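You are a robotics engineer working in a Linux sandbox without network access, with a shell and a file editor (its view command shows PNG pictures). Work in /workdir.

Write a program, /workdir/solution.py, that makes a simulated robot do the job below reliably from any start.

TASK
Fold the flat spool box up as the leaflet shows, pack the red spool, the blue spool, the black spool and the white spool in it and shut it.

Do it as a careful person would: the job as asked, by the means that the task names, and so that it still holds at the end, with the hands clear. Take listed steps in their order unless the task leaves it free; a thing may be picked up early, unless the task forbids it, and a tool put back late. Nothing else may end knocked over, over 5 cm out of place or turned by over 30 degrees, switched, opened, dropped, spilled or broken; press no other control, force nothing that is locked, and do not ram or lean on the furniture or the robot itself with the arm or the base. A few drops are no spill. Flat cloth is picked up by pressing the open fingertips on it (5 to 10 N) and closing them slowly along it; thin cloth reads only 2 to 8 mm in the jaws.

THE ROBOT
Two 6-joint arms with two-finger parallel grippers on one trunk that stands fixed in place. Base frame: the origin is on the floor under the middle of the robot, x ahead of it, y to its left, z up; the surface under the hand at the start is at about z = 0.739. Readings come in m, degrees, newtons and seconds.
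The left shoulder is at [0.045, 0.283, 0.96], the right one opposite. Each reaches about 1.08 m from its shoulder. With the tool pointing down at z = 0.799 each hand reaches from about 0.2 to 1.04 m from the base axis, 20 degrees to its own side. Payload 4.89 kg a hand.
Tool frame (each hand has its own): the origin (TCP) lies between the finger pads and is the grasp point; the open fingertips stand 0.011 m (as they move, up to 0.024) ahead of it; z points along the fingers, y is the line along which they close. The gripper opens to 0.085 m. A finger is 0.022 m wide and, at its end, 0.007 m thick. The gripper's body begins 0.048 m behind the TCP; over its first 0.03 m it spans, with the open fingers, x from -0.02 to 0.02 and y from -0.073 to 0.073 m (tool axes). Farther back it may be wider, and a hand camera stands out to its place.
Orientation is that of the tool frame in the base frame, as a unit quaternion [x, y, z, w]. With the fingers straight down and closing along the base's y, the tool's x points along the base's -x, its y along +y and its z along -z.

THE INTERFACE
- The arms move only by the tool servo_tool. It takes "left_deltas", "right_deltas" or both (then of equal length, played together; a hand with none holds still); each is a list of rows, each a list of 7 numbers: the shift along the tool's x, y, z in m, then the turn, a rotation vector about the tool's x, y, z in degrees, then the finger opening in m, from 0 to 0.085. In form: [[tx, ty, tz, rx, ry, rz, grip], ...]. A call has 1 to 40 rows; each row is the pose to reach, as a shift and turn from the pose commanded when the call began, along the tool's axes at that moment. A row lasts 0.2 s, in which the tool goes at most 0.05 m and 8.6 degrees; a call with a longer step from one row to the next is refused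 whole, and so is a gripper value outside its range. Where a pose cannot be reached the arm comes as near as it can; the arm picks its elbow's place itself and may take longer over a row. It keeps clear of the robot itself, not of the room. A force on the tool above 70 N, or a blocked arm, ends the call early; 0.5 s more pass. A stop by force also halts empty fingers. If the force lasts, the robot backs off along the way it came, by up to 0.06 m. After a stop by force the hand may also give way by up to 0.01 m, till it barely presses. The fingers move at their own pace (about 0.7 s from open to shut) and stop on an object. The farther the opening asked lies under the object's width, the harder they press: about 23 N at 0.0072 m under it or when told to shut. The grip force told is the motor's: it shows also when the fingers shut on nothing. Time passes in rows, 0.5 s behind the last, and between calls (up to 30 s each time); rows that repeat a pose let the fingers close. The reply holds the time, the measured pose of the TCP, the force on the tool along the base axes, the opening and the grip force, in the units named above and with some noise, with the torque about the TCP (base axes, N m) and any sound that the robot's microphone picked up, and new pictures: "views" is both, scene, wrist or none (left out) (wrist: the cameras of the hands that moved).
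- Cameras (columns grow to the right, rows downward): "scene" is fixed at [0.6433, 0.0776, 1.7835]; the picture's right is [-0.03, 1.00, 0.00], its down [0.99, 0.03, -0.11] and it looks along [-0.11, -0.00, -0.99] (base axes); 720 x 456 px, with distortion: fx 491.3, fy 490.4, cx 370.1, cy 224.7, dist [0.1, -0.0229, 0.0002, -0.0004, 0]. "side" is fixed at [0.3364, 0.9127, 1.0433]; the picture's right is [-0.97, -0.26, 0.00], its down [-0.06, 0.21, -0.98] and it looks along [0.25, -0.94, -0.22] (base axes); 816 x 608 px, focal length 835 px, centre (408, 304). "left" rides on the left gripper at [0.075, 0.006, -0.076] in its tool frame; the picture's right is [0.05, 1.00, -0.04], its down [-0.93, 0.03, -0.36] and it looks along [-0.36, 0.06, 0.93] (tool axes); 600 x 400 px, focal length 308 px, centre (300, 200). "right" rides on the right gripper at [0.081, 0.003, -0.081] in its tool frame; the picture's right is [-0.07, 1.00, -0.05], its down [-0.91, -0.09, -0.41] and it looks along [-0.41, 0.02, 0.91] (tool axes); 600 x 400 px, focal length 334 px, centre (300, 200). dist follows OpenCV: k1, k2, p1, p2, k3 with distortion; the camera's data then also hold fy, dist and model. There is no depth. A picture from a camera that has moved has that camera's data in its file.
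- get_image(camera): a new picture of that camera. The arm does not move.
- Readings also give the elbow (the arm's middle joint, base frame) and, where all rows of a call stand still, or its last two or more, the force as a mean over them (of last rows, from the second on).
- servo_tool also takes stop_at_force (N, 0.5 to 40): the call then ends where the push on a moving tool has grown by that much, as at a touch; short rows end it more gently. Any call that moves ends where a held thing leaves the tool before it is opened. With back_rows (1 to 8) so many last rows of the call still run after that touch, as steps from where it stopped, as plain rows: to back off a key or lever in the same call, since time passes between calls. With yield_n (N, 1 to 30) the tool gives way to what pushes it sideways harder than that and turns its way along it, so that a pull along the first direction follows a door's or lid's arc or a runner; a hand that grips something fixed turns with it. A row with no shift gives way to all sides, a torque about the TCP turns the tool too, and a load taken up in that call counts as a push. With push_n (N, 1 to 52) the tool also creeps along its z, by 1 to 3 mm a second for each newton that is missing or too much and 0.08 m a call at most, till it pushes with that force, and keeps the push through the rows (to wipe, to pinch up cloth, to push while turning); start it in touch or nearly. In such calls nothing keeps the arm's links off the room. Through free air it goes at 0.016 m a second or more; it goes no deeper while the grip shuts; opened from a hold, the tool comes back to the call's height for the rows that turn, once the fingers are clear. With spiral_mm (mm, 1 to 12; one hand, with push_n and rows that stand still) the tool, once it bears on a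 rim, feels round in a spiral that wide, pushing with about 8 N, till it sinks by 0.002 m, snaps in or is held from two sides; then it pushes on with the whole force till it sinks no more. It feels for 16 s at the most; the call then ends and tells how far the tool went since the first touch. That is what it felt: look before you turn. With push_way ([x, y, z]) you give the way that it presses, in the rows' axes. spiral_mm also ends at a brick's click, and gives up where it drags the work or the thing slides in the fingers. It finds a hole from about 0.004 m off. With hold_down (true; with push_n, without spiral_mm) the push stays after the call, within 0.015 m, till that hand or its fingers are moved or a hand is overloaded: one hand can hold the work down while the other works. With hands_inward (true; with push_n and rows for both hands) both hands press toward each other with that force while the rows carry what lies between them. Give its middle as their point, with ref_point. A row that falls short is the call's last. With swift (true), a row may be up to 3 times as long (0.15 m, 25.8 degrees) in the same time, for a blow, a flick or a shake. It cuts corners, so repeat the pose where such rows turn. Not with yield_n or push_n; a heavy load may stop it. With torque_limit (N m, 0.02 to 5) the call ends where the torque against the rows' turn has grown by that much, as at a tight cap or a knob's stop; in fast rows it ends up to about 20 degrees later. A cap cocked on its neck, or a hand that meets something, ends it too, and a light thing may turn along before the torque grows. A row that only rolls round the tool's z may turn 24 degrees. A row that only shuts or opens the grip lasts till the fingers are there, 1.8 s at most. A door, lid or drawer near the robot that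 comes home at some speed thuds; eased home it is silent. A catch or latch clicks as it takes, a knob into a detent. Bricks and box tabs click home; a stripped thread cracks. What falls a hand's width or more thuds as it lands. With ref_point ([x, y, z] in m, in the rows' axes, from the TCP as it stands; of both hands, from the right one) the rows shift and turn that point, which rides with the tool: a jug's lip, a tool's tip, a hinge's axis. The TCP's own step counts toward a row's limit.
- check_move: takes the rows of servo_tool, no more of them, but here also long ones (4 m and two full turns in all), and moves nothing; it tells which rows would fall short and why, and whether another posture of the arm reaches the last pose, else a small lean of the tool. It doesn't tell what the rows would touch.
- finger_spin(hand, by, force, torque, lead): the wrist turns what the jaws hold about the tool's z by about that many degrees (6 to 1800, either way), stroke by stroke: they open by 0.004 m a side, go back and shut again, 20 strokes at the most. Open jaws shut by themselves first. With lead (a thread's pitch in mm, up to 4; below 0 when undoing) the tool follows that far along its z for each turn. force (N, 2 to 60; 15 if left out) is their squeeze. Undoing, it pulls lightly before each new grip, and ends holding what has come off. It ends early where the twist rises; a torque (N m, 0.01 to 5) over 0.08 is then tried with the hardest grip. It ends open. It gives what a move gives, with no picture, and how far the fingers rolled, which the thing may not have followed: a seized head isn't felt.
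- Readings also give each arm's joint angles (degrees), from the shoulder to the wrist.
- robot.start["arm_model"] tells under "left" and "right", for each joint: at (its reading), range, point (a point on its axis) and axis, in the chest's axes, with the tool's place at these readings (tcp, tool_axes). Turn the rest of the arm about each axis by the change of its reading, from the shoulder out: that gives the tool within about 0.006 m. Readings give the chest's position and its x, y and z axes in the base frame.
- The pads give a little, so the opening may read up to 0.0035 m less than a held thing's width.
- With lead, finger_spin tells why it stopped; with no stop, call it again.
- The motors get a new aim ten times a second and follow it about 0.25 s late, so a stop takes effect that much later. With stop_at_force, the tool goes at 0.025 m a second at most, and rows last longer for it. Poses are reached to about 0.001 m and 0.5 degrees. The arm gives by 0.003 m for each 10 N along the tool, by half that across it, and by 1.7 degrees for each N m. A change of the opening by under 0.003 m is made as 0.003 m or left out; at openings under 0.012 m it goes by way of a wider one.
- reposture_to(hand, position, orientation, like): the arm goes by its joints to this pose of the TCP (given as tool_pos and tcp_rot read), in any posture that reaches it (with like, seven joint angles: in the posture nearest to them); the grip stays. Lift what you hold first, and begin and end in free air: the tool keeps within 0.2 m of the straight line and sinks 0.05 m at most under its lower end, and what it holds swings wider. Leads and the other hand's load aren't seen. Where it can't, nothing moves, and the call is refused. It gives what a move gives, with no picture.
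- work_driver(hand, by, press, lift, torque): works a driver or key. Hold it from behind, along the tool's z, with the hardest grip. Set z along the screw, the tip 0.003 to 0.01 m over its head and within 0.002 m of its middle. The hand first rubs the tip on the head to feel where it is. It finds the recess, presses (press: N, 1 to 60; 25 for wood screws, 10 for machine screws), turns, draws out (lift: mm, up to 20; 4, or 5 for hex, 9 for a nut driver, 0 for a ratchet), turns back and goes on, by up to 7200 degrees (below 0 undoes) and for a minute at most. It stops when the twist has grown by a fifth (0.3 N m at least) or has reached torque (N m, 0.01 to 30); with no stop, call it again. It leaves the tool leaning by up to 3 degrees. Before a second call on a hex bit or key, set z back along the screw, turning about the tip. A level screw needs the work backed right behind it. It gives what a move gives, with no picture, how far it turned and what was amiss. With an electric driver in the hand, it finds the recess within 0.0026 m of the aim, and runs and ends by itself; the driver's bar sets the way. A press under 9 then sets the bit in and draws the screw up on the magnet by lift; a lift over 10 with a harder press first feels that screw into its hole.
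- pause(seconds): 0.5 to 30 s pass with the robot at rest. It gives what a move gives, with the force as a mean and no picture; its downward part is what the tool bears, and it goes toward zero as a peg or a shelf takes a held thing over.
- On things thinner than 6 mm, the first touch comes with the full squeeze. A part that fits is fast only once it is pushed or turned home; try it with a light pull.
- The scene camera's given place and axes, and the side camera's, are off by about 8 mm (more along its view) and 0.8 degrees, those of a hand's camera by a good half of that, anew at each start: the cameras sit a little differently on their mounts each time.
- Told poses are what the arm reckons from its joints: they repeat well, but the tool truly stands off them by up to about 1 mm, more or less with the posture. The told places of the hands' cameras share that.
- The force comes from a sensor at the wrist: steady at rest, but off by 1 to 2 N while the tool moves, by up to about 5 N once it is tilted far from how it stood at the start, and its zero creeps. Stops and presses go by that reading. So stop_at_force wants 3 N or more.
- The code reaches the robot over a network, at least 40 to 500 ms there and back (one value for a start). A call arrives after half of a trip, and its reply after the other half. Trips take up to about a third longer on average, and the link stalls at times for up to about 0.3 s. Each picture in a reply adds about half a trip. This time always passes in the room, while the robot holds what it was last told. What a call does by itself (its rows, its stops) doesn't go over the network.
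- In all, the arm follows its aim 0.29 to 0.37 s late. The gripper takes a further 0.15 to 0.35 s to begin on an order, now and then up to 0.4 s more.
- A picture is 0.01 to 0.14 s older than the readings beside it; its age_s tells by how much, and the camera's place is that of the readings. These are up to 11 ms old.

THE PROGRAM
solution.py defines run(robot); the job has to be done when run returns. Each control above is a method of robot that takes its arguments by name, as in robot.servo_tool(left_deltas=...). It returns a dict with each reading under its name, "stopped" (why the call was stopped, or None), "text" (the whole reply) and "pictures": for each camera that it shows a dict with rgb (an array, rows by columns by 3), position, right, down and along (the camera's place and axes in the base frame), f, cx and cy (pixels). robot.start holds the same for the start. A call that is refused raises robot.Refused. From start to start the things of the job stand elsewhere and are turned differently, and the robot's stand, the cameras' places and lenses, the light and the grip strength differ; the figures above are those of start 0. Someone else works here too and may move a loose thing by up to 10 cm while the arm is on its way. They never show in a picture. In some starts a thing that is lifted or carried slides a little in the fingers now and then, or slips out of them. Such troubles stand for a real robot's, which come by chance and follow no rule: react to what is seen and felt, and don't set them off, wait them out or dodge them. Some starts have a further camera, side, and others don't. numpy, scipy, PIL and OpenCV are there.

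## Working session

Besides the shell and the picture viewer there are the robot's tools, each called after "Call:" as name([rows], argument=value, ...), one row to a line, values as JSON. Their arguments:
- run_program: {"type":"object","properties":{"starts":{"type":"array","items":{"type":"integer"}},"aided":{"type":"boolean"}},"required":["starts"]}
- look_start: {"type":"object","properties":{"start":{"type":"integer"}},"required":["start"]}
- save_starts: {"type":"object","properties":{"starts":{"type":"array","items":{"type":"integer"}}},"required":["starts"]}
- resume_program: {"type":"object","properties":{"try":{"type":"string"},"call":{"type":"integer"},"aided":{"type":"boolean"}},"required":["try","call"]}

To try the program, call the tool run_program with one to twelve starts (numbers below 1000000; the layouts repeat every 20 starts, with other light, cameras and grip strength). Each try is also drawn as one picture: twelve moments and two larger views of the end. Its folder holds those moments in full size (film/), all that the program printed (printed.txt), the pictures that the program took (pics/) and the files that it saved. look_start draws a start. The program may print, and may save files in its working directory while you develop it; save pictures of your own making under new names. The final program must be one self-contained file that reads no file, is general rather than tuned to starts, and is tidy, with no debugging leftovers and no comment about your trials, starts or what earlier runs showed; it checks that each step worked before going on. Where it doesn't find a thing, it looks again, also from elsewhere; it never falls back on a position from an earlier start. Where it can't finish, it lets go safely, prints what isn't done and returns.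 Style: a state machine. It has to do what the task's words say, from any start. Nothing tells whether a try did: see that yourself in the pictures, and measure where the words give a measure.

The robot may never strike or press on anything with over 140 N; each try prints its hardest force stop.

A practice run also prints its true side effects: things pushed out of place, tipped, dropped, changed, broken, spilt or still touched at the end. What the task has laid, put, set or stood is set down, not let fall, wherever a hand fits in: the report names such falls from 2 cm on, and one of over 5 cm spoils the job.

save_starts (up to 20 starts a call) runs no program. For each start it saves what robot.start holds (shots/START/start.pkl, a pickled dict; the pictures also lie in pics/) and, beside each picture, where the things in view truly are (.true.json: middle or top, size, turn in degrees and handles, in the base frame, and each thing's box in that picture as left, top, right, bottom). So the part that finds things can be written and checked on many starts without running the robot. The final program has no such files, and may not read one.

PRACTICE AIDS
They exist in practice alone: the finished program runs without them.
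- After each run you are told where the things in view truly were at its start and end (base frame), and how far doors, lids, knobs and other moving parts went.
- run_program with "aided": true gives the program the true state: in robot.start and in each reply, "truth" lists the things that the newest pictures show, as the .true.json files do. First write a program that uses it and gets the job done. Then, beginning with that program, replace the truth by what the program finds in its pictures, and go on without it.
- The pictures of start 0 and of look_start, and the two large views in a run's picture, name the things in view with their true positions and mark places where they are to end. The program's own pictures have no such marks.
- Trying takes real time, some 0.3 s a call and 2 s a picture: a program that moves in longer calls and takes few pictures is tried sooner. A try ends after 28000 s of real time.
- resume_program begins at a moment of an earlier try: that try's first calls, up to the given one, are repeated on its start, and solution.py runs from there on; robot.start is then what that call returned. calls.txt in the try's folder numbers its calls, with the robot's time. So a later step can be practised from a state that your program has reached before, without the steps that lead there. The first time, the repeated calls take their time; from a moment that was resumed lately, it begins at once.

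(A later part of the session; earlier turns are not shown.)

```bash
cd /workdir && cat src/p5_folds.py && cat dev/hook.py dev/sum.py
```

```text
# ------------------------------------------------------------------------------------------------
# The folding motions, in the box frame.  Card springs back, so each crease is taken past its
# angle and held there to set.
# ------------------------------------------------------------------------------------------------

FORK, ROLLING_FORK, WIDE_FORK = 40.0, 34.0, 55.0
SETTING_TIME = 9.0
WALL_HEIGHT = RIM_Y - WALL_Y + CARD
BACK_CREASE = vec(0, WALL_Y, CARD / 2)


class Leaf(namedtuple("Leaf", "crease out length camera")):
    """A stretch of card that lies flat from `crease` outward and is swung up about it."""

    def pad_on(self, angle, overlap, lean, gap=FORK):
        """The outer finger's pad bears on the free edge and reaches past it by `overlap`."""
        along, under = self.out * cos(angle) + EZ * sin(angle), self.out * sin(angle) - EZ * cos(angle)
        up, inward = self.out * sin(lean) + EZ * cos(lean), EZ * sin(lean) - self.out * cos(lean)
        pad = self.crease + along * self.length + under * CARD / 2 - overlap * (up if angle < 90 - lean else along)
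        return Pose(pad + inward * gap / 2, aim(-up, self.camera), gap)


SIDE_LEAF = {s: Leaf(vec(s * SIDE_X, -20, CARD / 2), s * EX, SIDE_EDGE_X - SIDE_X, -EY) for s in (FAR, NEAR)}
FRONT_LEAF = Leaf(vec(0, -WALL_Y, CARD / 2), -EY, INNER_EDGE_Y - WALL_Y, -EX)
FRONT_WALL_LEAF = FRONT_LEAF._replace(length=RIM_Y - WALL_Y)
INNER_LEAF = Leaf(vec(0, 2 - RIM_Y, CARD / 2), -EY, INNER_EDGE_Y - RIM_Y + 2, -EX)
BACK_LEAF = Leaf(BACK_CREASE, EY, FLAP_EDGE_Y - WALL_Y - 1, -EX)
FLAP_LEAF = Leaf(vec(0, FLAP_Y, CARD / 2), EY, FLAP_EDGE_Y - FLAP_Y, -EX)


def bend_lip(arms, hand, leaf, push, angle):
    """Press a pad against a flat leaf's edge and draw it up, so that it stays off the table."""
    arms.hop(hand, 70, nudged(leaf.pad_on(0, 0, 6), 4 * leaf.out + 6 * EZ))
    arms.touch(hand, -9 * EZ)
    arms.shift(hand, -0.2 * EZ, rest=6, push_n=push, push_way=-leaf.out)
    arms.shift(hand, *(leaf.length * (EZ * sin(a) - leaf.out * (1 - cos(a))) for a in range(4, angle + 1, 4)))
    drop = 0.6 * leaf.length * sin(angle)
    back = leaf.length * (1 - cos(angle))
    arms.shift(hand, *(leaf.out * out - EZ * down for out, down in ((back / 2, drop * 0.55), (back, drop), (back + 8, drop))),
               pace=4)


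def fork_under(arms, hand, leaf, angle, overlap):
    """Lower the open hand over a bent lip, with the outer pad just outside of it."""
    beside = nudged(leaf.pad_on(angle, overlap, 20), 6 * leaf.out)
    arms.hop(hand, 70, nudged(beside, 4 * EZ))
    arms.go(hand, beside)


def fold_side(arms, hand, s, start, peak):
    leaf = SIDE_LEAF[s]

    def at(angle):
        return leaf.pad_on(angle, np.interp(angle, (40, 70), (3, 11)), 20)

    start = 10 if start < 25 else min(start - 5, 65)
    fork_under(arms, hand, leaf, start, 3)
    arms.go(hand, *(nudged(at(a), -3 * leaf.out * (a < 45)) for a in np.arange(start, 70, 5)),
            *map(at, np.linspace(70, peak, 10)), rest=2)
    arms.pause(SETTING_TIME + 1)
    arms.go(hand, *map(at, np.linspace(peak, 70, 8)), rest=2)


def fold_ear(arms, hand, s, end, peak):
    """Sweep the ear at the front (end -1) or back (end 1) of a raised side inward with the shut fingers."""
    def at(angle):
        along, ahead = end * EY * cos(angle) - s * EX * sin(angle), -end * EY * sin(angle) - s * EX * cos(angle)
        bulk = CARD / 2 + FINGER_HALF_WIDTH * abs(ahead[0]) + FINGER_THICKNESS * abs(ahead[1])
        return Pose(vec(s * SIDE_X, end * EAR_Y, 13) + 27 * along - bulk * ahead, aim(0.12 * ahead - EZ), 0)

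    arms.hop(hand, 70, at(-50))
    arms.go(hand, *map(at, np.linspace(-50, peak, 16)), rest=1)
    arms.pause(SETTING_TIME - 1)
    arms.go(hand, *map(at, np.linspace(peak, 70, 7)))


def raise_front(arms, hand, start):
    """Swing front wall, rim and inner wall up as one.  The pad leans well out, lest they buckle."""
    def at(angle, overlap, lean=20):
        return FRONT_LEAF.pad_on(angle, overlap, lean)

    def lifting(angle):
        pose = at(angle, np.interp(angle, (50, 70), (6, 20)), np.interp(angle, (7, 22, 50, 70), (20, 40, 35, 20)))
        return nudged(pose, EY * np.interp(angle, (7, 20, 45, 70), (1, 2.5, 3.5, 5)))

    start = max(start, 7)
    fork_under(arms, hand, FRONT_LEAF, start, 6)
    arms.go(hand, *map(lifting, np.linspace(start, 70, 13)), at(72, 35), at(76, 50),
            *(at(a, 52) for a in (80, 85, 90, 95)), rest=4)
    arms.go(hand, at(85, 50), at(75, 45), at(65, 25), at(55, 15), at(45, 10), at(35, 10), rest=2)
    arms.shift(hand, vec(0, -5, 45))


def inner_pad_at(y, z):
    return Pose(vec(0, y - ROLLING_FORK / 2, z), DOWN, ROLLING_FORK)


def tip_inner_wall(arms, hand, start):
    """Stand the straight front wall up and tip its upper part inward over the ears."""
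    def behind_wall(angle):
        return inner_pad_at(-WALL_Y - FRONT_LEAF.length * cos(angle) - 13, FRONT_LEAF.length * sin(angle) - 12.5)

    def over_rim(angle):
        lever = INNER_Y - RIM_Y + 28
        return inner_pad_at(-WALL_Y + lever * sin(angle) - CARD / 2 * cos(angle) - FINGER_THICKNESS,
                            WALL_HEIGHT - CARD / 2 + lever * cos(angle) + CARD / 2 * sin(angle))

    arms.hop(hand, 110, nudged(behind_wall(start - 4), -11 * EY))
    arms.go(hand, *map(behind_wall, np.linspace(start - 4, 90, 9)), rest=1)
    arms.go(hand, *map(over_rim, (20, 40, 60, 75, 90)), pace=3, rest=2)


def stand_bent_wall(arms, hand, start):
    """Stand the front wall up by its top crease, where its upper part is bent inward already."""
    def at(angle, gap=WIDE_FORK):
        overlap, lean = np.interp(angle, (30, 50), (3, 7)), np.interp(angle, (10, 30), (20, 40))
        return nudged(FRONT_WALL_LEAF.pad_on(angle, overlap, lean, gap), 3 * EY * (angle < 45))

    start = 10 if start < 25 else start - 10
    outside = nudged(at(start), -22 * EY)
    arms.hop(hand, 110, nudged(outside, 50 * EZ))
    if arms.touch(hand, -47 * EZ):
        raise Trouble("the fingers do not get round the front wall")
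    arms.go(hand, outside, *map(at, np.linspace(start, 90, 14)), pace=5, rest=1)
    arms.go(hand, at(90, ROLLING_FORK), pace=4, rest=2)
    arms.go(hand, FRONT_WALL_LEAF.pad_on(88, 7, 0, ROLLING_FORK), pace=3)


def roll_inner_wall(arms, hand):
    """Roll the inner wall down over the ears and pinch its tabs into the slots."""
    def pinch(width, z, gap):
        arms.go(hand, Pose(vec(0, (width - CARD) / 2 - WALL_Y, z), gap=gap), pace=2, rest=2)

    # A fingertip that strokes down the inner wall folds the rim right over.
    arms.go(hand, inner_pad_at(-58, 26), pace=3, rest=2)
    for width, z in ((28, 21), (25, 17), (22, 13.5), (30, 13.5), (30, 4)):
        pinch(width, z, width - 1.5)
    # A pinch at its lower edge eases the tabs over the floor.
    for gap in (25, 22, 19, 16, 13, 9, 3):
        width = max(arms.gap(hand) - 3, INNER_Y - RIM_Y + CARD)
        pinch(width, np.interp(width, (14, 22), (7, 4)), gap)
    arms.shift(hand, -3 * EZ, pace=1, rest=4)
    arms.shift(hand, 0 * EZ, gap=arms.gap(hand) + 11, rest=2)
    arms.shift(hand, 60 * EZ, pace=15)


def press_rim(arms, hand, x):
    arms.hop(hand, 70, Pose(vec(x, 4.5 - WALL_Y, WALL_HEIGHT + 12), DOWN, 0))
    arms.touch(hand, -15 * EZ)
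    arms.shift(hand, 0 * EZ, rest=5, push_n=18)
    arms.shift(hand, 20 * EZ)


def lid_axes(angle):
    """The way along the lid to its flap, and the way its inside faces."""
    return vec(0, cos(angle), sin(angle)), vec(0, -sin(angle), cos(angle))


def raise_back(arms, hand, start):
    """Swing back wall and lid up as one, by the lip of the flap."""
    def at(angle, overlap):
        return BACK_LEAF.pad_on(angle, overlap, np.interp(angle, (2, 18, 35, 100), (20, 45, 45, 10)))

    start = max(start, 2)
    fork_under(arms, hand, BACK_LEAF, start, 4)
    angles = np.hstack([start, np.arange(start + 3, 104, 5), 105])
    arms.go(hand, *(nudged(at(a, np.interp(a, (10, 35), (4, 20))), -2 * EY) for a in angles), pace=11, rest=1)
    arms.pause(SETTING_TIME - 1)
    arms.go(hand, *(at(a, 20) for a in np.linspace(100, 33, 10)), rest=1)
    arms.shift(hand, vec(0, 50, 25))


def pinch_and_roll(arms, hand, grip, out, back):
    """Pinch a panel of the lid, turn it along the poses `out`, hold it, and ease it along `back`."""
    wide = grip._replace(gap=50)
    arms.travel({hand: [drawn_back(wide, 75), wide]})
    arms.go(hand, grip, rest=3)
    arms.go(hand, *out, rest=20)
    arms.go(hand, *back, rest=1)
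    loose = back[-1]._replace(gap=20)
    arms.go(hand, loose)
    arms.go(hand, drawn_back(loose, 60))


def fold_wing(arms, hand, s, slope, start, peak):
    """A wing is left springy, short of upright: its friction on the side is what keeps the lid shut."""
    ahead, inside = lid_axes(slope)

    def at(angle):
        along = s * EX * cos(angle) + inside * sin(angle)
        return Pose(BACK_CREASE + 163 * ahead + s * WING_X * EX + 19.2 * along,
                    aim(-ahead * cos(22) - along * sin(22), -s * along), 0)

    arms.hop(hand, 230, Pose(vec(80 * s, 330, 210), DOWN))
    pinch_and_roll(arms, hand, at(start), [at(a) for a in np.linspace(start, peak, 16)],
                   [at(a) for a in np.linspace(peak, 55, 7)])
    arms.travel({hand: [Pose(vec(80 * s, 330, 230), DOWN)]})


def fold_flap(arms, hand, slope, start):
    def at(angle, tilt):
        along = lid_axes(tilt + angle)[0]
        return Pose(BACK_CREASE + (FLAP_Y - WALL_Y) * lid_axes(tilt)[0] + 9 * along, aim(-along), 0)

    arms.hop(hand, 230, Pose(vec(0, 330, 210), DOWN))
    pinch_and_roll(arms, hand, at(start, slope), [at(*step) for step in np.linspace((start, slope), (110, 22), 16)],
                   [at(*step) for step in np.linspace((110, 22), (64, slope), 8)])


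def crimp_flap(arms, hand, slope, peak):
    """Close the fingers round the flap's crease, one on the lid and one on the flap."""
    def at(angle, tilt=slope + 4, ease=0, out=0):
        lean = min(38, (180 - angle) / 2)
        contact = 26 * lid_axes(angle)[0] - CARD / 2 * lid_axes(angle)[1]
        gap = (contact[2] + CARD / 2) / cos(lean)
        middle = contact - gap / 2 * lid_axes(-lean)[1] + (FLAP_Y - WALL_Y + out) * EY
        return Pose(BACK_CREASE + turn(EX, tilt) @ middle, aim(-lid_axes(tilt - lean)[0]), gap + ease)

    arms.travel({hand: [at(62, slope - 6, out=30)]})
    arms.go(hand, at(62, slope - 6), *map(at, np.linspace(62, 110, 7)), rest=1)
    for angle in np.linspace(120, peak, 4):
        arms.go(hand, at(angle, ease=-2), rest=2)
    arms.pause(SETTING_TIME)
    arms.go(hand, *(at(a, ease=4) for a in np.linspace(peak, 62, 10)), at(62, slope - 6, 4), at(62, slope - 6, 4, 40))


def lower_lid(arms, hands, back, lid):
    """Press the wings in from both sides and carry the lid down by them till they are between the sides."""
    def squeeze(back, lid, half_width):
        ahead, inside = lid_axes(back + lid)
        middle = BACK_CREASE + (RIM_Y - WALL_Y) * lid_axes(back)[0] + 128 * ahead + 21 * inside
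        axes = {s: aim(vec(-0.2 * s, -0.3 * s, -1)) for s in hands}
        return {hand: Pose(middle + s * (half_width * EX - FINGER_HALF_WIDTH * axes[s][:, 0]), axes[s], 0)
                for s, hand in hands.items()}

    def paths(steps):
        return {hand: [squeeze(*step)[hand] for step in steps] for hand in hands.values()}

    beside = squeeze(back, lid, WING_X + 35)
    for hand in hands.values():
        arms.hop(hand, 250, nudged(beside[hand], 80 * EZ))
    arms.travel({hand: [pose] for hand, pose in beside.items()})
    arms.move(paths([(back, lid, WING_X - 0.5)]), pace=6, rest=2)
    totals = np.linspace(back + lid, 165, 14)
    backs = np.minimum(totals - lid, np.interp(totals, (145, 165), (91, 88.5)))
    arms.move(paths([(b, total - b, WING_X - 0.5) for b, total in zip(backs, totals)]), pace=10, rest=3)
    arms.move(paths([(88.5, 76.5, WING_X + 18)]), pace=6, rest=2)
    arms.travel({hand: [arms.above(hand, 110)] for hand in hands.values()})


def tuck_flap(arms, presser, guide, flap):
    """Press the lid home while the other hand guides the flap in behind the front wall."""
    arms.hop(guide, 130, Pose(vec(0, -170, 130), aim(vec(0, 1, -1)), 0), Pose(vec(0, -110, 80)))
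    arms.hop(presser, 130, Pose(vec(0, -45, 100), aim(vec(0, -0.33, -1)), 0))
    arms.move({presser: [Pose(vec(0, -45, 72))], guide: [Pose(vec(0, -94, 50))]}, pace=15)
    for further in (0, 2.5, 5):
        arms.go(guide, Pose(vec(0, further - 80 + 13 * sin(103 - flap), 49.5)), pace=4, rest=1)
        if not arms.touch(presser, -15 * EZ, 9):
            break
        arms.go(presser, Pose(vec(0, -45, 72)), pace=5)
    else:
        raise Trouble("the flap does not go in behind the front wall")
    arms.go(guide, Pose(vec(0, -140, 100)))
    arms.go(presser, Pose(vec(0, -49, WALL_HEIGHT - 1)), pace=3, stop_at_force=15)
    arms.pause(SETTING_TIME + 1)
    arms.shift(presser, 15 * EZ, pace=5)


# ---- dev hook
import pickle, base64, zlib, traceback, inspect
np.set_printoptions(precision=1,suppress=True,linewidth=200)
_NAMES={'front':'front wall','rim':'wall top','inner':'inner wall','back':'back wall','lid':'lid','flap':'lid flap'}
def _tp(T):
    M={('flat spool box','centre'):0,('left side','pivot'):-81.5,('right side','pivot'):81.5,('front wall','pivot'):-86.6j,('back wall','pivot'):86.6j}
    flat=lambda n:abs(T.get(n,{'now':9})['now'])<2
    if flat('back wall'): M.update({('lid','pivot'):125.7j,('lid flap','pivot'):288.6j,('left lid wing','pivot'):-77.1+207.2j,('right lid wing','pivot'):77.1+207.2j})
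    if flat('front wall'): M.update({('wall top','pivot'):-125.6j})
    K=[k for k in M if k[0] in T]
    A=np.array([M[k] for k in K]); B=np.array([T[k[0]][k[1]][:2] for k in K])@[1000,1000j]
    a=np.angle(np.sum((B-B.mean())*np.conj(A-A.mean()))+57**2*np.exp(1j*np.radians(T['flat spool box']['yaw']))); c=B.mean()-A.mean()*np.exp(1j*a)
    return np.array([c.real,c.imag,np.degrees(a)])
class _Spy:
    def __init__(s,r): s.r=r; s.start=r.start; s.Refused=r.Refused; s.n=DEV.get('n',0); s.T={}; s.log=open('log.txt','w'); s.job=None; s.t=0
    def __getattr__(s,name):
        def f(**kw):
            r=getattr(s.r,name)(**kw); s.n+=1; s.t=r.get('t',s.t)
            if r.get('truth'): s.T={t['name'].replace('flat spool box ',''):t for t in r['truth']}
            st=[x for x in inspect.stack(0)[1:7] if x.function not in('move','go','shift','travel','hop','pause','touch','view')]
            hs=[h for h in HANDS if h+'_deltas' in kw or name=='pause']; F=s.job.arms.frame; o=f"{s.n} {s.t:.0f} {st[0].function} {name[:3]}"
            for h in hs:
                R=Rotation.from_quat(r[h+'_tcp_rot']).as_matrix(); g=1000*r[h+'_opening']
                o+=f" {h[0]}{F.from_base(1000*np.array(r[h+'_tool_pos'])+R[:,2]*tip_ahead(g))} F{np.array(r[h+'_ft_force'])@F.axes} g{g:.1f}"
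            if s.job.holder and s.job.holder not in hs and name!='get_image': o+=f" H{(np.array(r[s.job.holder+'_ft_force'])@F.axes).astype(int)}"
            X=[l[:150] for l in r['text'].split('\n') if not l.startswith(('left_','right_','chest','t:','left joints','right joints','stopped in row','stops so far'))]
            print(' '.join(o.split()),(r.get('stopped') or '')[:60],X if X and name!='get_image' else '',file=s.log,flush=True)
            if name!='get_image' and st[0].function in DEV.get('trace','').split(','):
                q=s.r.get_image(camera=hs[0]); s.n+=1; U={t['name'].replace('flat spool box ',''):t for t in q['truth']}
                print(f"{s.n} 0 trace get",file=s.log)
                print(' '.join(o.split()[:1]+o.split(' H[')[0].split()[4:]),'>',*[U[k]['now'] if k in U else '-' for k in('front wall','wall top','inner wall','left front ear','right front ear')],'STOP'*bool(r.get('stopped')),'CLICK'*r['text'].count('click'))
            return r
        return f
_run=run; _look=Job.look; _init=Job.__init__; _fit=fit_box; _S={}; _D={'looks':[],'states':{}}
def fit_box(*a,**k):
    r=_fit(*a,**k); _S.setdefault('sup',[]).append(int(r[1])); return r
_os=outline_seen
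def outline_seen(*a):
    r=_os(*a); _S.setdefault('sup',[]).append('c%.2f'%r); return r
def _cmp(j,tag):
    sp=j.arms.robot; T=sp.T; b=j.belief; o=f"{sp.n} {tag} sup{_S.pop('sup','')}"
    if 'flat spool box' in T:
        tp=_tp(T); o+=f" err{vec(box_frame(b).from_base(vec(tp[:2],0))[:2],wrap(tp[2]-b['yaw']))}"
    o+=f" at{vec(b['x'],b['y'],b['yaw'])}"
    for n,*_ in PANELS:
        tn=_NAMES.get(n) if isinstance(n,str) else ('right ' if n[1]*b['side']>0 else 'left ')+n[0].replace('wing','lid wing')
        t=T[tn]['now'] if tn in T else np.nan; old=_S.get(n,(0,0))
        if abs(b[n]-old[0])>1.5 or abs(t-old[1])>1.5:
            o+=f" {n if isinstance(n,str) else n[0].replace(' ear','E')+'+-'[n[1]<0]}={b[n]:.0f}"+(f"/{t:.0f}" if t==t else ''); _S[n]=(b[n],t if t==t else old[1])
    print(' '.join(o.split()))
def _lk(j,*a,**k):
    before=dict(j.belief)
    try: return _look(j,*a,**k)
    finally:
        _cmp(j,'look'); _D['looks'].append((j.arms.robot.n,before,a[2:],dict(j.belief),j.arms.robot.T))
Job.look=_lk
def _wrap(name):
    f=getattr(Job,name)
    def g(j):
        sp=j.arms.robot
        if DEV.get('resume'):
            st=DEV.pop('resume'); d=pickle.loads(zlib.decompress(base64.b64decode(DEV['data'])))
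            j.belief,j.palettes,j.holder=d['belief'],d['palettes'],d['holder']; j.spools={k:Spool(*v[:3],k) for k,v in d['spools'].items()}; j.arms.aimed=d['aimed']
            j.table=TableMap.__new__(TableMap); j.table.to_edge,j.table.to_tall=[np.cumsum(a,1)/2. for a in d['table']]; j.use_box_frame()
            return State[st.upper()]
        if name==DEV.get('stop'): raise KeyboardInterrupt
        _S['k',name]=_S.get(('k',name),0)+1
        print(f"== {name} call {sp.n} t {sp.t:.0f}")
        _D['states'][sp.n]=dict(state=name,belief=dict(j.belief),palettes=j.palettes,holder=j.holder,spools={k:tuple(v) for k,v in j.spools.items()},aimed=dict(j.arms.aimed))
        try: r=f(j)
        except (Trouble,sp.Refused) as e:
            _S['bad']=_S.get('bad',0)+1
            if _S['bad']>=DEV.get('troubles',1): print('TROUBLE',sp.n,e); raise KeyboardInterrupt
            raise
        if name=='survey':
            _cmp(j,'survey z%.1f s%.4f'%(j.belief['z'],j.belief['scale'])); print({k[:3]:(*map(int,v.place),round(float(v.score),2)) for k,v in j.spools.items()},j.table.blank_route(j.belief)[-1])
            _D['table']=[np.diff(np.round(np.clip(a,-200,200)*2),axis=1,prepend=0).astype(np.int16) for a in(j.table.to_edge,j.table.to_tall)]
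        return r
    setattr(Job,name,g)
for _s in list(State)[:-1]: _wrap(_s.name.lower())
def _in(j,r): _init(j,r); r.job=j
Job.__init__=_in
def run(robot):
    sp=_Spy(robot)
    try: _run(sp)
    except KeyboardInterrupt: pass
    except Exception: print(traceback.format_exc()[-900:])
    print('end',sp.n,sp.t); pickle.dump(_D,open('dev.pkl','wb'))
    for c in ('side','scene'):
        try: robot.get_image(camera=c)
        except Exception: pass
    print('.'*1500)
"""sum.py [run number]: one short report per try"""
import sys,glob,re,numpy as np
n=sys.argv[1] if len(sys.argv)>1 else sorted(glob.glob('/workdir/runs/*'))[-1].split('/')[-1][:3]
for d in sorted(glob.glob(f'/workdir/runs/{n}_*')):
    L=[l.rstrip() for l in open(d+'/printed.txt') if not l.startswith('.....')]
    E=[np.array(m.split(),float) for l in L for m in re.findall(r'err\[(.*?)\]',l)]
    first={}; bad=[]
    for l in L:
        for k,a,t in re.findall(r' ([\w+-]+)=(-?\d+)(?:/(-?\d+))?',l):
            if int(a)>30: first.setdefault(k,a+(f'/{t}' if t and abs(int(t)-int(a))>1 else ''))
            if t and abs(int(t)-int(a))>6 and k not in('rim','inner'): bad.append(f'{l.split()[0]}:{k}={a}/{t}')
    at=re.findall(r'at\[(.*?)\]',' '.join(L))
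    print('###',d.split('/')[-1],'maxerr',np.abs(E).max(0) if E else '', 'cov',min(re.findall(r"'c(0\.\d\d)'",' '.join(L)) or ['']),'at',at[-1] if at else '',' '.join(f'{k}={v}' for k,v in first.items() if k not in('rim','inner')),*bad[:6])
    print('   ',' | '.join(l[:170] for l in L if not re.match(r'\d+ (look|survey)|==|\{',l)),'last',[l for l in L if l.startswith('==')][-1:])
    try:
        for l in open(d+'/log.txt'):
            m=re.search(r"stopped in row.*|\['.*",l)
            if m and not re.fullmatch(r"stopped in row \d+ \(\w+ hand\): the force on the tool change.{0,3}( \['heard: click(, click)?'\])?\s*",m[0]): print('     ',' '.join(l.split()[:3]),m[0][:190])
    except OSError: pass
```

```bash
cd /workdir && cat src/p1_model.py src/p2_vision.py src/p3_table.py
```

```text
# ------------------------------------------------------------------------------------------------
# The box: its cut, to a scale that is measured at each start
# ------------------------------------------------------------------------------------------------

CARD = 3.0
SIDE_X, SIDE_EDGE_X, WING_X = 81.7, 121.0, 77.0
EAR_Y, WALL_Y, RIM_Y, INNER_Y, INNER_EDGE_Y = 83.25, 86.65, 125.6, 132.2, 169.5
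FLAP_Y, FLAP_EDGE_Y = 288.7, 320.0


def cut():
    """The panels, parents first: fold, parent fold, point of the crease, way out, convex outline."""
    def band(y0, x0, y1, x1):
        return [(-x0, y0), (x0, y0), (x1, y1), (-x1, y1)]

    panels = [
        ("floor", None, 0 * EY, EY, band(-WALL_Y, SIDE_X, WALL_Y, SIDE_X)),
        ("front", "floor", -WALL_Y * EY, -EY, band(-WALL_Y, 84, -RIM_Y, 84)),
        ("rim", "front", -RIM_Y * EY, -EY, band(-RIM_Y, 79.3, -INNER_Y, 78.8)),
        ("inner", "rim", -INNER_Y * EY, -EY, band(-INNER_Y, 78.8, -INNER_EDGE_Y, 75.8)),
        ("back", "floor", WALL_Y * EY, EY, band(WALL_Y, 83, RIM_Y, 83)),
        ("lid", "back", RIM_Y * EY, EY, band(RIM_Y, 78.6, FLAP_Y, 78.6)),
        ("flap", "lid", FLAP_Y * EY, EY, band(FLAP_Y, 73, FLAP_EDGE_Y, 61)),
    ]
    for s in (FAR, NEAR):
        side = [(SIDE_X, -EAR_Y), (SIDE_EDGE_X, -EAR_Y), (SIDE_EDGE_X, EAR_Y), (SIDE_X, EAR_Y)]
        tab = [(27, -INNER_EDGE_Y), (62.5, -INNER_EDGE_Y), (60.5, -172.5), (30, -172.5)]
        wing = [(WING_X, 131), (83.6, 133), (89.7, 137.2), (97, 146), (108.8, 166), (108.8, 270), (WING_X, 283)]
        panels += [
            (("side", s), "floor", s * SIDE_X * EX, s * EX, np.multiply(side, (s, 1))),
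            (("tab", s), "inner", -INNER_EDGE_Y * EY, -EY, np.multiply(tab, (s, 1))),
            (("wing", s), "lid", s * WING_X * EX, s * EX, np.multiply(wing, (s, 1))),
        ]
        for name, t, end in (("front ear", -1, 133.3), ("back ear", 1, 129.6)):
            ear = [(85.5, EAR_Y), (119, EAR_Y), (119, end - 20), (109, end), (85.5, end)]
            panels.append(((name, s), ("side", s), t * EAR_Y * EY, t * EY, np.multiply(ear, (s, t))))
    return panels


PANELS = [(name, parent, crease + EZ * CARD / 2, np.cross(out, EZ),
           np.array([(x, y, z) for z in (0, CARD) for x, y in outline]))
          for name, parent, crease, out, outline in cut()]
PANEL_OF_CORNER = np.repeat(np.arange(len(PANELS)), [len(panel[-1]) for panel in PANELS])


class Frame:
    """A frame on the table; `side` is -1 where it is left-handed."""

    def __init__(self, x=0.0, y=0.0, z=0.0, yaw=0.0, side=1, scale=1.0):
        self.origin = vec(x, y, z)
        self.axes = turn(EZ, yaw) * (side, 1, 1)
        self.side = side
        self.scale = scale

    def to_base(self, points):
        return self.origin + self.scale * np.asarray(points, float) @ self.axes.T

    def from_base(self, points):
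        return (points - self.origin) @ self.axes / self.scale

    def tool_axes(self, axes):
        """A tool's axes in the base frame, right-handed also where this frame is not."""
        return self.axes @ axes * (1, self.side, 1)


def box_frame(belief):
    return Frame(*(belief[key] for key in ("x", "y", "z", "yaw", "side", "scale")))


def box_corners(belief):
    """The corners of all panels in the base frame, folded as `belief` tells."""
    placed = {None: (np.eye(3), np.zeros(3))}
    corners = []
    for name, parent, crease, axis, points in PANELS:
        rotation, shift = placed[parent]
        if belief[name]:
            fold = turn(axis, belief[name])
            rotation, shift = rotation @ fold, shift + rotation @ (crease - fold @ crease)
        placed[name] = rotation, shift
        corners.append(points @ rotation.T + shift)
    return box_frame(belief).to_base(np.vstack(corners))


def by_panel(corners):
    return {panel[0]: corners[PANEL_OF_CORNER == index] for index, panel in enumerate(PANELS)}


def mount_keys(camera):
    """A camera's errors: shift and turn along its own axes, and how far the card's edge blooms."""
    return [(camera, i) for i in range(7)]


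def first_belief(table_z):
    """All that is estimated from pictures: the box's pose, size and folds, and the cameras' errors."""
    belief = {"x": 0.0, "y": 0.0, "z": table_z, "yaw": 0.0, "side": 1, "scale": 1.0}
    belief.update({panel[0]: 0.0 for panel in PANELS})
    belief.update({key: 0.0 for camera in HANDS + ("scene",) for key in mount_keys(camera)})
    return belief


# ------------------------------------------------------------------------------------------------
# Seeing
# ------------------------------------------------------------------------------------------------

def sample(image, pixels, outside=0):
    pixels = np.asarray(pixels, np.float32)
    grid = pixels.reshape(-1, pixels.shape[-2], 2)
    found = cv2.remap(image.astype(np.float32), grid, None, cv2.INTER_LINEAR, borderValue=(outside,) * 3)
    return found.reshape(pixels.shape[:-1] + image.shape[2:])


def tint_of(rgb):
    """Colour without brightness."""
    return (rgb + 2) / (rgb.sum(-1, keepdims=True) + 6)


def commonest(tints, radius=0.03):
    tints = tints[::max(1, len(tints) // 800)]
    alike = norm(tints[:, None] - tints) < radius
    return np.median(tints[alike[alike.sum(1).argmax()]], axis=0)


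class View:
    """A picture with its camera.  `palette` holds the tints of table and card in this camera."""

    def __init__(self, camera, picture):
        self.camera = camera
        self.rgb = np.asarray(picture["rgb"], np.float32)
        self.smooth = cv2.GaussianBlur(self.rgb, (0, 0), 1.0)
        self.tint = tint_of(self.smooth)
        self.place = 1000 * np.asarray(picture["position"], float)
        u, _, v = np.linalg.svd(np.column_stack([picture[key] for key in ("right", "down", "along")]))
        self.axes = u @ v
        self.focal = picture["f"]
        self.lens = np.array([[self.focal, 0, picture["cx"] - 0.5],
                              [0, picture.get("fy") or self.focal, picture["cy"] - 0.5], [0, 0, 1]])
        self.distortion = np.asarray(picture.get("dist", np.zeros(5)), float)
        self.palette = self.is_table = self.is_card = self.edge = self.edge_normal = None

    def pose(self, belief):
        error = np.array([belief[key] for key in mount_keys(self.camera)])
        return self.place + self.axes @ error[:3], self.axes @ turn(error[3:6], 1.0)

    def ideal(self, belief, points):
        """Base points in pixels from the picture's centre, as a lens without distortion shows them."""
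        place, axes = self.pose(belief)
        local = (points - place) @ axes
        return self.focal * local[..., :2] / np.maximum(local[..., 2:], 5.0)

    def pixels(self, belief, points):
        x, y = np.moveaxis(np.clip(self.ideal(belief, points) / self.focal, -1.3, 1.3), -1, 0)
        k1, k2, p1, p2, k3 = self.distortion[:5]
        rr = x * x + y * y
        radial = 1 + rr * (k1 + rr * (k2 + rr * k3))
        bent = np.stack([x * radial + 2 * p1 * x * y + p2 * (rr + 2 * x * x),
                         y * radial + 2 * p2 * x * y + p1 * (rr + 2 * y * y)], -1)
        return bent * self.lens.diagonal()[:2] + self.lens[:2, 2]

    def sort_pixels(self, palette):
        """Tell table from card, and find the points where the one borders on the other."""
        self.palette = table, card = palette
        gap = norm(card - table)
        share = ((self.tint - table) @ (card - table) / gap ** 2).astype(np.float32)
        astray = norm(self.tint - table - share[..., None] * (card - table))
        lit = self.smooth.sum(-1) > 45
        self.is_table = lit & (np.abs(share) < 0.3) & (astray < 0.05)
        self.is_card = lit & (astray < 0.04) & (np.abs((share - 1) * gap - 0.03) < 0.075)
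        contours = cv2.findContours((share > 0.5).astype(np.uint8), cv2.RETR_LIST, cv2.CHAIN_APPROX_NONE)[0]
        points = np.vstack([np.zeros((1, 2))] + [c[::2, 0] for c in contours if len(c) > 40])
        soft = cv2.GaussianBlur(share, (0, 0), 1.2)
        normals = -unit(np.column_stack([sample(cv2.Sobel(soft, -1, *d), points) for d in ((1, 0), (0, 1))]))
        for _ in range(2):
            inner, here, outer = (sample(share, points + step * normals) for step in (-0.7, 0, 0.7))
            points = points + normals * np.clip(1.4 * (here - 0.5) / np.maximum(inner - outer, 0.01), -1, 1)[:, None]
        good = ((sample(self.is_card, points - 3 * normals) + sample(self.is_card, points - 6 * normals) > 0.9)
                & (sample(self.is_table, points + 3 * normals) > 0.5) & (inner - outer > 0.12))
        self.edge = self.focal * cv2.undistortPoints(points[:, None], self.lens, self.distortion)[good, 0]
        self.edge_normal = normals[good]
        return self


def silhouette(corners):
    """Points along the outline of the projected box, their normals and the corners that they lie between."""
    hulls = []
    for panel in range(len(PANELS)):
        own = np.flatnonzero(PANEL_OF_CORNER == panel)
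        hulls.append(own[cv2.convexHull(corners[own].astype(np.float32), returnPoints=False)[:, 0]])
    first, second = np.hstack(hulls), np.hstack([np.roll(hull, -1) for hull in hulls])
    run = corners[second] - corners[first]
    normals = unit(run[:, ::-1] * (1, -1))
    counts = np.clip(norm(run) / 3, 1, 150).astype(int)
    edge = np.repeat(np.arange(len(run)), counts)
    points = corners[first[edge]] + run[edge] * np.hstack([(np.arange(n) + 0.5) / n for n in counts])[:, None]
    beyond = (points + 1.5 * normals[edge]) @ normals.T - (corners[first] * normals).sum(1)
    starts = np.cumsum([0] + [len(hull) for hull in hulls[:-1]])
    free = np.maximum.reduceat(beyond, starts, axis=1).min(1) > 0.8
    edge = edge[free]
    return points[free], normals[edge], first[edge], second[edge]


def fit_box(views, belief, slack, reach=16.0):
    """Fit the entries of `belief` that `slack` names, each within about its slack, to the card's edges.

    Returns the new belief and how many edge points bear it out.
    """
    keys = list(slack)
    spread = np.array([slack[key] for key in keys], float)
    prior = np.array([belief[key] for key in keys], float)
    moved = np.zeros(len(keys))

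    def believed(change):
        return {**belief, **dict(zip(keys, prior + spread * change))}

    def match(trial):
        corners, pairs = box_corners(trial), []
        for view in views:
            points, normals, first, second = silhouette(view.ideal(trial, corners))
            weight = 2 * reach + 4
            distance, nearest = cKDTree(np.hstack([points, weight * normals])).query(
                np.hstack([view.edge, weight * view.edge_normal]))
            near = distance < 2 * reach + 2
            pairs.append((view.edge[near], first[nearest[near]], second[nearest[near]]))
        return pairs

    def misfit(trial, pairs):
        corners, errors = box_corners(trial), []
        for view, (edge, first, second) in zip(views, pairs):
            seen = view.ideal(trial, corners)
            normals = unit((seen[second] - seen[first])[:, ::-1] * (1, -1))
            errors.append(((edge - seen[first]) * normals).sum(1) - trial[view.camera, 6])
        return np.hstack(errors)

    for reach in np.hstack([np.geomspace(reach, 1.0, 8), 1.0, 1.0]):
        pairs = match(believed(moved))
        errors = misfit(believed(moved), pairs)
        slopes = np.column_stack([(misfit(believed(moved + 1e-3 * step), pairs) - errors) / 1e-3
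                                  for step in np.eye(len(keys))])
        weights = 1 / (1 + (errors / reach) ** 2) ** 2
        weighed = slopes.T * weights / reach ** 2
        moved -= np.linalg.solve(weighed @ slopes + np.eye(len(keys)), weighed @ errors + moved)
    return believed(moved), weights.sum()


def outline_seen(view, belief):
    """The share of the box's outline that the picture bears out."""
    points, normals, _, _ = silhouette(view.ideal(belief, box_corners(belief)))
    framed = (np.abs(points) < view.lens[:2, 2] - 5).all(1)
    if not framed.any() or not len(view.edge):
        return 0.0
    distance, _ = cKDTree(np.hstack([view.edge, 3 * view.edge_normal])).query(np.hstack([points, 3 * normals]))
    return (distance[framed] < 3).mean()


def ear_angle(view, belief, ear):
    """An ear over the box's floor has no outline, but its cut edge stands out from the smooth card."""
    grey = np.log(view.rgb.sum(-1) + 30)
    detail = np.sqrt(np.abs(cv2.GaussianBlur(grey, (0, 0), 0.8) - cv2.GaussianBlur(grey, (0, 0), 3)))

    def evidence(angle):
        outline = by_panel(box_corners({**belief, ear: angle}))[ear].reshape(2, -1, 3).mean(0)
        edge = np.vstack([np.linspace(*outline[1:3], 20)[7:], np.linspace(*outline[2:4], 12)[:-1]])
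        return sample(detail, view.pixels(belief, edge)).mean()

    return max(range(-30, 91, 2), key=evidence)

CELL = 4.0
GRID = np.stack(np.meshgrid(np.arange(100, 1200, CELL), np.arange(-900, 900, CELL), indexing="ij"), -1)
SPOOL_RADII = np.arange(21.0, 30.1, 1.5)
SPOOL_HEIGHT = 24.0

Spool = namedtuple("Spool", "place radius score colour")


def at_height(places, z):
    return np.concatenate([places, np.full(np.shape(places)[:-1] + (1,), z)], -1)


def cells(places):
    """Base x and y as column and row of the table's grid."""
    return ((np.asarray(places)[..., :2] - GRID[0, 0]) / CELL)[..., ::-1]


def cover(shapes, size=GRID.shape[:2]):
    """The mask that the convex hulls of these sets of pixels cover."""
    mask = np.zeros(size, np.uint8)
    for shape in shapes:
        cv2.fillConvexPoly(mask, cv2.convexHull(np.round(8 * shape).astype(np.int32)), 1, shift=3)
    return mask > 0


def cover_box(corners, size=GRID.shape[:2]):
    return cover(by_panel(corners).values(), size)


def room(blocked):
    """For each cell, how far it is to the nearest blocked one."""
    return CELL * ndimage.distance_transform_edt(~blocked)


def table_tint(views, belief):
    """The commonest of the cooler tints ahead of the robot."""
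    zone = GRID[(np.abs(GRID[..., 0] - 720) < 150) & (np.abs(GRID[..., 1]) < 550)]
    tints = np.vstack([sample(view.tint, view.pixels(belief, at_height(zone, belief["z"]))) for view in views])
    tints = tints[tints.sum(1) > 0.99]
    coolness = tints[:, 2] - tints[:, 0]
    return commonest(tints[coolness >= np.median(coolness)])


def card_tint(views, belief):
    """The commonest tint within the box's outline."""
    corners = box_corners(belief)
    tints = np.vstack([view.tint[cover_box(view.pixels(belief, corners), view.rgb.shape[:2])] for view in views])
    if len(tints) < 1000:
        raise Trouble(f"the {views[0].camera} camera does not show the box")
    return commonest(tints)


def find_box(views, belief, table_tints, yaws):
    """Search the whole table for a gap of the box's shape in it.  Returns the rough belief, or None."""
    plane = at_height(GRID, belief["z"])
    table = np.max([sample(norm(view.tint - table_tints[view.camera]) < 0.07, view.pixels(belief, plane))
                    for view in views], axis=0)
    eye, half, best = views[0].pose(belief)[0], int(400 / CELL), (0,)
    for yaw in yaws:
        corners = box_corners({**belief, "yaw": yaw})
        shadow = eye + (corners - eye) * ((belief["z"] - eye[2]) / (corners[:, 2:] - eye[2]))
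        inside = cover_box(cells(shadow) - cells((belief["x"], belief["y"])) + half, (2 * half + 1,) * 2)
        around = (room(inside) < 25) & ~inside
        score = cv2.filter2D(table, -1, around / around.sum() - 2 * inside / inside.sum())
        cell = np.unravel_index(score.argmax(), score.shape)
        best = max(best, (score[cell], *GRID[cell], yaw))
    return {**belief, **dict(zip(("x", "y", "yaw"), best[1:]))} if best[0] > 0.45 else None


def spool_colour(rgb, ground, card):
    """The colour of a flange, or None if it is that of the card."""
    red, green, blue = tint_of(rgb) - card
    if red - green > 0.06:
        return "red"
    if blue - red > 0.3:
        return "blue"
    if blue - red < 0.05:
        return None
    return "white" if rgb.sum() > 1.15 * ground.sum() else "black"


def find_spools(view, belief, middle=(730, 0), span=(380, 780), step=1.5):
    """The round flanges that the view shows within `span` of `middle`."""
    axes = [np.arange(mid - half, mid + half, step) for mid, half in zip(middle, span)]
    places = np.stack(np.meshgrid(*axes, indexing="ij"), -1)
    pixels = view.pixels(belief, at_height(places, belief["z"] + SPOOL_HEIGHT))
    rgb, ground = sample(view.rgb, pixels), sample(view.is_table | view.is_card, pixels) > 0.5
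    shades = np.log(cv2.GaussianBlur(rgb, (0, 0), 1.2 / step) + 25)
    slope = (np.gradient(shades, step, axis=0) + 1j * np.gradient(shades, step, axis=1))
    grain = (slope ** 2).sum(-1) / ((np.abs(slope) ** 2).sum(-1) + 0.035 ** 2)
    offsets = step * np.arange(-int(44 / step), int(44 / step) + 1)
    spoke = offsets[:, None] + 1j * offsets
    scores = []
    for radius in SPOOL_RADII:
        ring = np.exp(-((np.abs(spoke) - radius) / 1.2) ** 2)
        ring = ring / ring.sum() * np.exp(2j * np.angle(spoke))
        scores.append(sum(cv2.filter2D(part(grain).copy(), -1, part(ring).copy()) for part in (np.real, np.imag)))
    score, size, rim = np.max(scores, axis=0), np.argmax(scores, axis=0), len(offsets) // 2
    eye = view.pose(belief)[0]
    lower_flange = places + (eye[:2] - places) * (SPOOL_HEIGHT - 1) / (eye[2] - belief["z"])
    score = score + 0.5 * np.minimum(sample(score, ((lower_flange - places[0, 0]) / step)[..., ::-1]), 0.5)
    peaks = (score > 0.6) & (score == ndimage.maximum_filter(score, int(50 / step)))
    found = []
    for cell in map(tuple, np.argwhere(peaks[rim:-rim, rim:-rim]) + rim):
        patch = tuple(slice(index - rim, index + rim + 1) for index in cell)
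        radius = SPOOL_RADII[size[cell]]
        face, around = np.abs(np.abs(spoke) - 13) < 6, np.abs(np.abs(spoke) - radius - 9) < 4
        if ground[patch][around].mean() > 0.3:
            colour = spool_colour(np.median(rgb[patch][face], axis=0),
                                  np.median(rgb[patch][around & ground[patch]], axis=0), view.palette[1])
            if colour or score[cell] > 0.9:
                found.append(Spool(places[cell], radius, score[cell], colour))
    return sorted(found, key=lambda spool: -spool.score)


def name_spools(sightings):
    """Give each colour to one place.  Glare can wash a colour out, so all views have a vote."""
    groups = []
    for spool in sorted(sightings, key=lambda spool: -spool.score):
        for group in groups:
            if norm(group[0].place - spool.place) < 35:
                group.append(spool)
                break
        else:
            groups.append([spool])
    votes = np.array([[sum((spool.score - 0.55) * (1 if spool.colour == colour else 0.2) for spool in group)
                       for group in groups] for colour in SPOOLS])
    return {SPOOLS[row]: groups[column][0] for row, column in zip(*linear_sum_assignment(votes, maximize=True))
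            if votes[row, column] > 0.2}


def recognise(colour, sightings, spools):
    """The sighting at this spool's place, or else one of its colour that is no other spool."""
    def is_at(seen, name):
        return norm(seen.place - spools[name].place) < 15

    sure = [seen for seen in sightings if seen.score > 0.7]
    moved = [seen for seen in sure if seen.colour == colour and not any(is_at(seen, name) for name in spools)]
    return next(iter([seen for seen in sure if is_at(seen, colour)] + moved), None)


# ------------------------------------------------------------------------------------------------
# Planning on the table
# ------------------------------------------------------------------------------------------------

ARM_SIDE = {"left": 1, "right": -1}
SHOULDER, REACH = vec(60, 420, 960), 892.0
BEST_PLACE = vec(620, -70)
BALANCE_POINT = vec(0, 55, 0)
FARTHEST_WORK = vec(125, 45, 0)
CARRY_GRIP_Y = 25.0
GRASP_PLAY = 9.0


def rectangle(x0, x1, y0, y1):
    """Points all round a rectangle of the box frame."""
    corners = [(x0, y0, 0), (x1, y0, 0), (x1, y1, 0), (x0, y1, 0)]
    return np.vstack([np.linspace(corners[i - 1], corners[i], 10) for i in range(4)])


CARRIED_SHAPES = [rectangle(-80, 80, -173, 320), rectangle(-120, 120, -130, 270), rectangle(-150, 150, -45, 95)]
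WORK_SHAPES = [rectangle(-185, 185, -60, 20), rectangle(-150, 150, -150, 300), rectangle(-40, 40, -250, 440)]
RESTING_SHAPES = [rectangle(-145, 145, -50, 80), rectangle(-85, 85, -200, 350)]


def pose_frame(pose, side):
    return Frame(pose[0], pose[1], 0, pose[2], side)


def reach_left(hand, places):
    """How much farther than these places the hand could reach with its fingers down."""
    return REACH - norm(places - SHOULDER[:2] * (1, ARM_SIDE[hand]))


def to_box(belief):
    return room(cover_box(cells(box_corners(belief))))


class TableMap:
    """Where the table is, and where something tall stands on it."""

    def __init__(self, views, belief):
        def seen_bare(some):
            plane = at_height(GRID, belief["z"])
            seen = np.max([sample(view.is_table, view.pixels(belief, plane)) for view in some], axis=0) > 0.5
            return ndimage.binary_opening(seen, iterations=2)

        blank = to_box(belief) < 12
        top = seen_bare([view for view in views if view.camera in HANDS])
        parts, _ = ndimage.label(top | blank)
        self.to_edge = room(~cover([cells(GRID[top & (parts == parts[blank][0])])]))
        bare = ndimage.binary_closing(seen_bare(views) | blank, iterations=3)
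        hidden = ~bare & (self.to_edge > 20)
        tall = hidden & (room(room(~hidden) > 45) < 75)
        self.to_tall = room(tall) - room(~tall) if tall.any() else np.full(tall.shape, 1000.0)

    @staticmethod
    def lack(distances, places, wanted):
        """By how much the places fall short of the wanted distance."""
        return np.maximum(wanted - sample(distances, cells(places)), 0)

    def drawback(self, pose, side):
        """How poor a place this is for folding."""
        frame = pose_frame(pose, side)
        return (20 * self.lack(self.to_tall, frame.to_base(np.vstack(WORK_SHAPES)), 5).max()
                + 3 * self.lack(self.to_edge, frame.to_base(np.vstack(RESTING_SHAPES) * (0.5, 1, 1)), 75).max()
                + 4 * max(0, -reach_left("left" if side > 0 else "right", frame.to_base(FARTHEST_WORK)[:2]))
                + norm((pose[:2] - BEST_PLACE * (1, side)) * (0.5, 1)) + 6 * abs(wrap(pose[2], 180)))

    def blank_route(self, belief):
        """Poses that lead the blank to the best place for folding; only its own if that will do."""
        side, start = belief["side"], vec(belief["x"], belief["y"], belief["yaw"])
        square = start[2] - wrap(start[2], 180)
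        goal = min((vec(x, side * y, square) for x in range(520, 770, 10) for y in range(-130, 0, 20)),
                   key=lambda pose: self.drawback(pose, side))
        if self.drawback(start, side) < self.drawback(goal, side) + 45:
            return start[None]

        def cost(route):
            frames = [pose_frame(pose, side) for pose in route]
            shape = np.array([frame.to_base(np.vstack(CARRIED_SHAPES)) for frame in frames])
            balance = np.array([frame.to_base(BALANCE_POINT) for frame in frames])
            return (10 * self.lack(self.to_tall, shape, 20).max(1).sum() + self.lack(self.to_edge, balance, 50).sum()
                    + norm(np.diff(route, axis=0)).sum())

        vias = [start + part * (goal - start) + (dx, dy, 0)
                for part in (0.5, 0.2) for dx in (0, -30, -60, -100) for dy in (0, -70, 70)]
        return min((np.vstack([np.linspace(start, via, 8), np.linspace(via, goal, 8)[1:]]) for via in vias), key=cost)

    @staticmethod
    def spool_room(route, side):
        """By how much a spool is out of the blank's and the hands' way, and ahead of the lid."""
        work = pose_frame(route[-1], side)
        shapes = [work.to_base(shape) for shape in WORK_SHAPES]
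        shapes += [pose_frame(pose, side).to_base(shape) for pose in route for shape in CARRIED_SHAPES]
        return np.minimum(room(cover(map(cells, shapes))) - SPOOL_RADII[-1], -work.from_base(at_height(GRID, 0))[..., 1])

    def spool_spot(self, spool_room, start, hands, spools):
        """The best place in reach of all `hands` to which to take the spool at `start`, or None."""
        to_spools = np.min([norm(GRID - spool.place) for spool in spools], axis=0)
        in_reach = np.min([reach_left(hand, GRID) for hand in hands], axis=0)
        cost = norm(GRID - start)
        for distance, least, ample in ((spool_room, 12, 30), (self.to_edge, 45, 75), (self.to_tall, 70, 110),
                                       (to_spools, 75, 90), (in_reach, 10, 30)):
            cost += np.where(distance < least, np.inf, 10 * np.maximum(ample - distance, 0))
        return GRID[np.unravel_index(cost.argmin(), cost.shape)] if np.isfinite(cost.min()) else None

    def way(self, hand, start, goal, spools=()):
        """Places along a short way that keeps over the table and off tall things and `spools`."""
        vias = GRID[50::8, ::8]
        vias = np.vstack([(start + goal) / 2, vias[reach_left(hand, vias) > 0]])
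        ways = np.concatenate([np.linspace(start, vias, 20), np.linspace(vias, goal, 20)[1:]]).swapaxes(0, 1)
        burden = 1 + self.lack(self.to_tall, ways, 100) ** 2 / 100 + self.lack(self.to_edge, ways, 50) / 10
        for spool in spools:
            burden += np.maximum(85 - norm(ways - spool.place), 0) / 5
        return ways[(norm(np.diff(ways, axis=1)) * (burden[:, 1:] + burden[:, :-1])).sum(1).argmin()]

    def grasp_axes(self, spool, obstacles):
        """Tool axes with which the open hand has the most room round a spool.  Obstacles are discs."""
        def cost(angle):
            x, y = turn(EZ, angle)[:2, :2].T
            fingers = spool.place + np.outer((-1, 1), (spool.radius + GRASP_PLAY + 6) * y)
            crowding = sum((np.maximum(radius + 30 - norm(fingers - place), 0) ** 2).sum() / 15
                           for place, radius, *_ in obstacles)
            bulk = spool.place + np.array([75 * y, -75 * y, -100 * x, 55 * x])
            return crowding + self.lack(self.to_tall, bulk, 25).sum() + abs(angle) / 30

        return aim(-EZ, turn(EZ, min(range(-90, 91, 15), key=cost)) @ -EX)
```

```bash
cd /workdir && grep -h "short by" runs/04*/log.txt | cut -c1-420 | head -8; grep -h "left the tool" runs/04*/log.txt | cut -c1-300 | head
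```

```text
16 24 survey ser l[702.1 -35.3 186.5] F[-1.3 -0.3 0.6] g85.2  ['left hand out of reach, approached as far as the arm can: row 4 (row 4: joint 3 at its end (1 is at the shoulder); short by 0.008 m and 7.0 degrees)']
18 26 let_go ser l[702.8 -34.1 187.7] F[-1.3 0.2 0.7] g85.2  ['left hand out of reach, approached as far as the arm can: row 1 (row 1: joint 3 at its end (1 is at the shoulder); short by 0.016 m and 0.0 degrees)']
34 51 survey ser l[696.1 -36.8 185.5] F[-1.2 0.3 0.7] g85.2  ['left hand out of reach, approached as far as the arm can: row 4 (row 4: joint 3 at its end (1 is at the shoulder); short by 0.003 m and 4.0 degrees)']
36 54 let_go ser l[696.3 -35.5 187.6] F[-0.9 0.4 0.5] g85.2  ['left hand out of reach, approached as far as the arm can: row 1 (row 1: joint 3 at its end (1 is at the shoulder); short by 0.016 m and 0.0 degrees)']
52 78 survey ser l[696.5 -35.5 186.3] F[-1.6 0.5 0.3] g85.2  ['left hand out of reach, approached as far as the arm can: row 4 (row 4: joint 3 at its end (1 is at the shoulder); short by 0.003 m and 4.0 degrees)']
16 25 survey ser l[678.8 -75.3 186.5] F[0.7 1.7 0.3] g85.1  ['left hand out of reach, approached as far as the arm can: row 4 (row 4: joint 3 at its end (1 is at the shoulder); short by 0.009 m and 7.0 degrees)']
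18 28 let_go ser l[679.8 -73.6 194.2] F[ 0.1 1.7 -0.6] g85.1  ['left hand out of reach, approached as far as the arm can: row 1 (row 1: joint 3 at its end (1 is at the shoulder); short by 0.013 m and 0.0 degrees)']
34 56 survey ser l[679.5 -75.8 186.3] F[0.3 1.9 0.2] g85.1  ['left hand out of reach, approached as far as the arm can: row 4 (row 4: joint 3 at its end (1 is at the shoulder); short by 0.009 m and 7.0 degrees)']
202 537 pinch ser r[ -0.4 -81.5 6.3] F[ 0.4 -0.2 -0.5] g14.7 H[ 0 3 35] stopped in row 4 (right hand): the held thing left the tool; 
196 496 pinch ser r[ 0.3 -74.9 19. ] F[-0.2 -1.1 0.6] g26.0 H[-1 3 34] stopped in row 5 (right hand): the held thing left the tool; 
139 350 pinch ser r[ 1.1 -75.2 18.6] F[-1.4 -0.3 2.8] g25.3 H[ 0 1 35] stopped in row 5 (right hand): the held thing left the tool; 
140 353 pinch ser r[ -0.5 -77.2 15.5] F[-0.5 1.5 2.2] g30.1 H[ 0 1 35] stopped in row 5 (right hand): the held thing left the tool; 
243 604 crimp_flap ser l[ 0.1 211.2 134.9] F[-0.5 0.3 0.4] g32.6 H[ 0 0 33] stopped in row 3 (left hand): the held thing left the tool;  
176 442 pinch ser r[ 0.6 -76.3 18.8] F[-0.4 0.2 2.2] g24.5 H[ 0 0 35] stopped in row 5 (right hand): the held thing left the tool; 
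180 450 pinch ser r[ 0.2 -75.4 4.5] F[1.2 0.7 0. ] g26.2 H[ 0 1 35] stopped in row 4 (right hand): the held thing left the tool; 
184 458 pinch ser r[ 0.5 -81.7 6.5] F[ 1.2 -0.5 0.8] g13.3 H[ 0 1 35] stopped in row 3 (right hand): the held thing left the tool; 
52 114 carry_through ser r[633.4 179. 29.5] F[ 0.1 0.2 -0.1] g36.0 stopped in row 7 (right hand): the held thing left the tool; 
244 632 crimp_flap ser l[ -0.5 215.1 130.6] F[-0.9 5.7 4.6] g20.8 H[ 0 0 35] stopped in row 3 (left hand): the held thing left the tool;  
```

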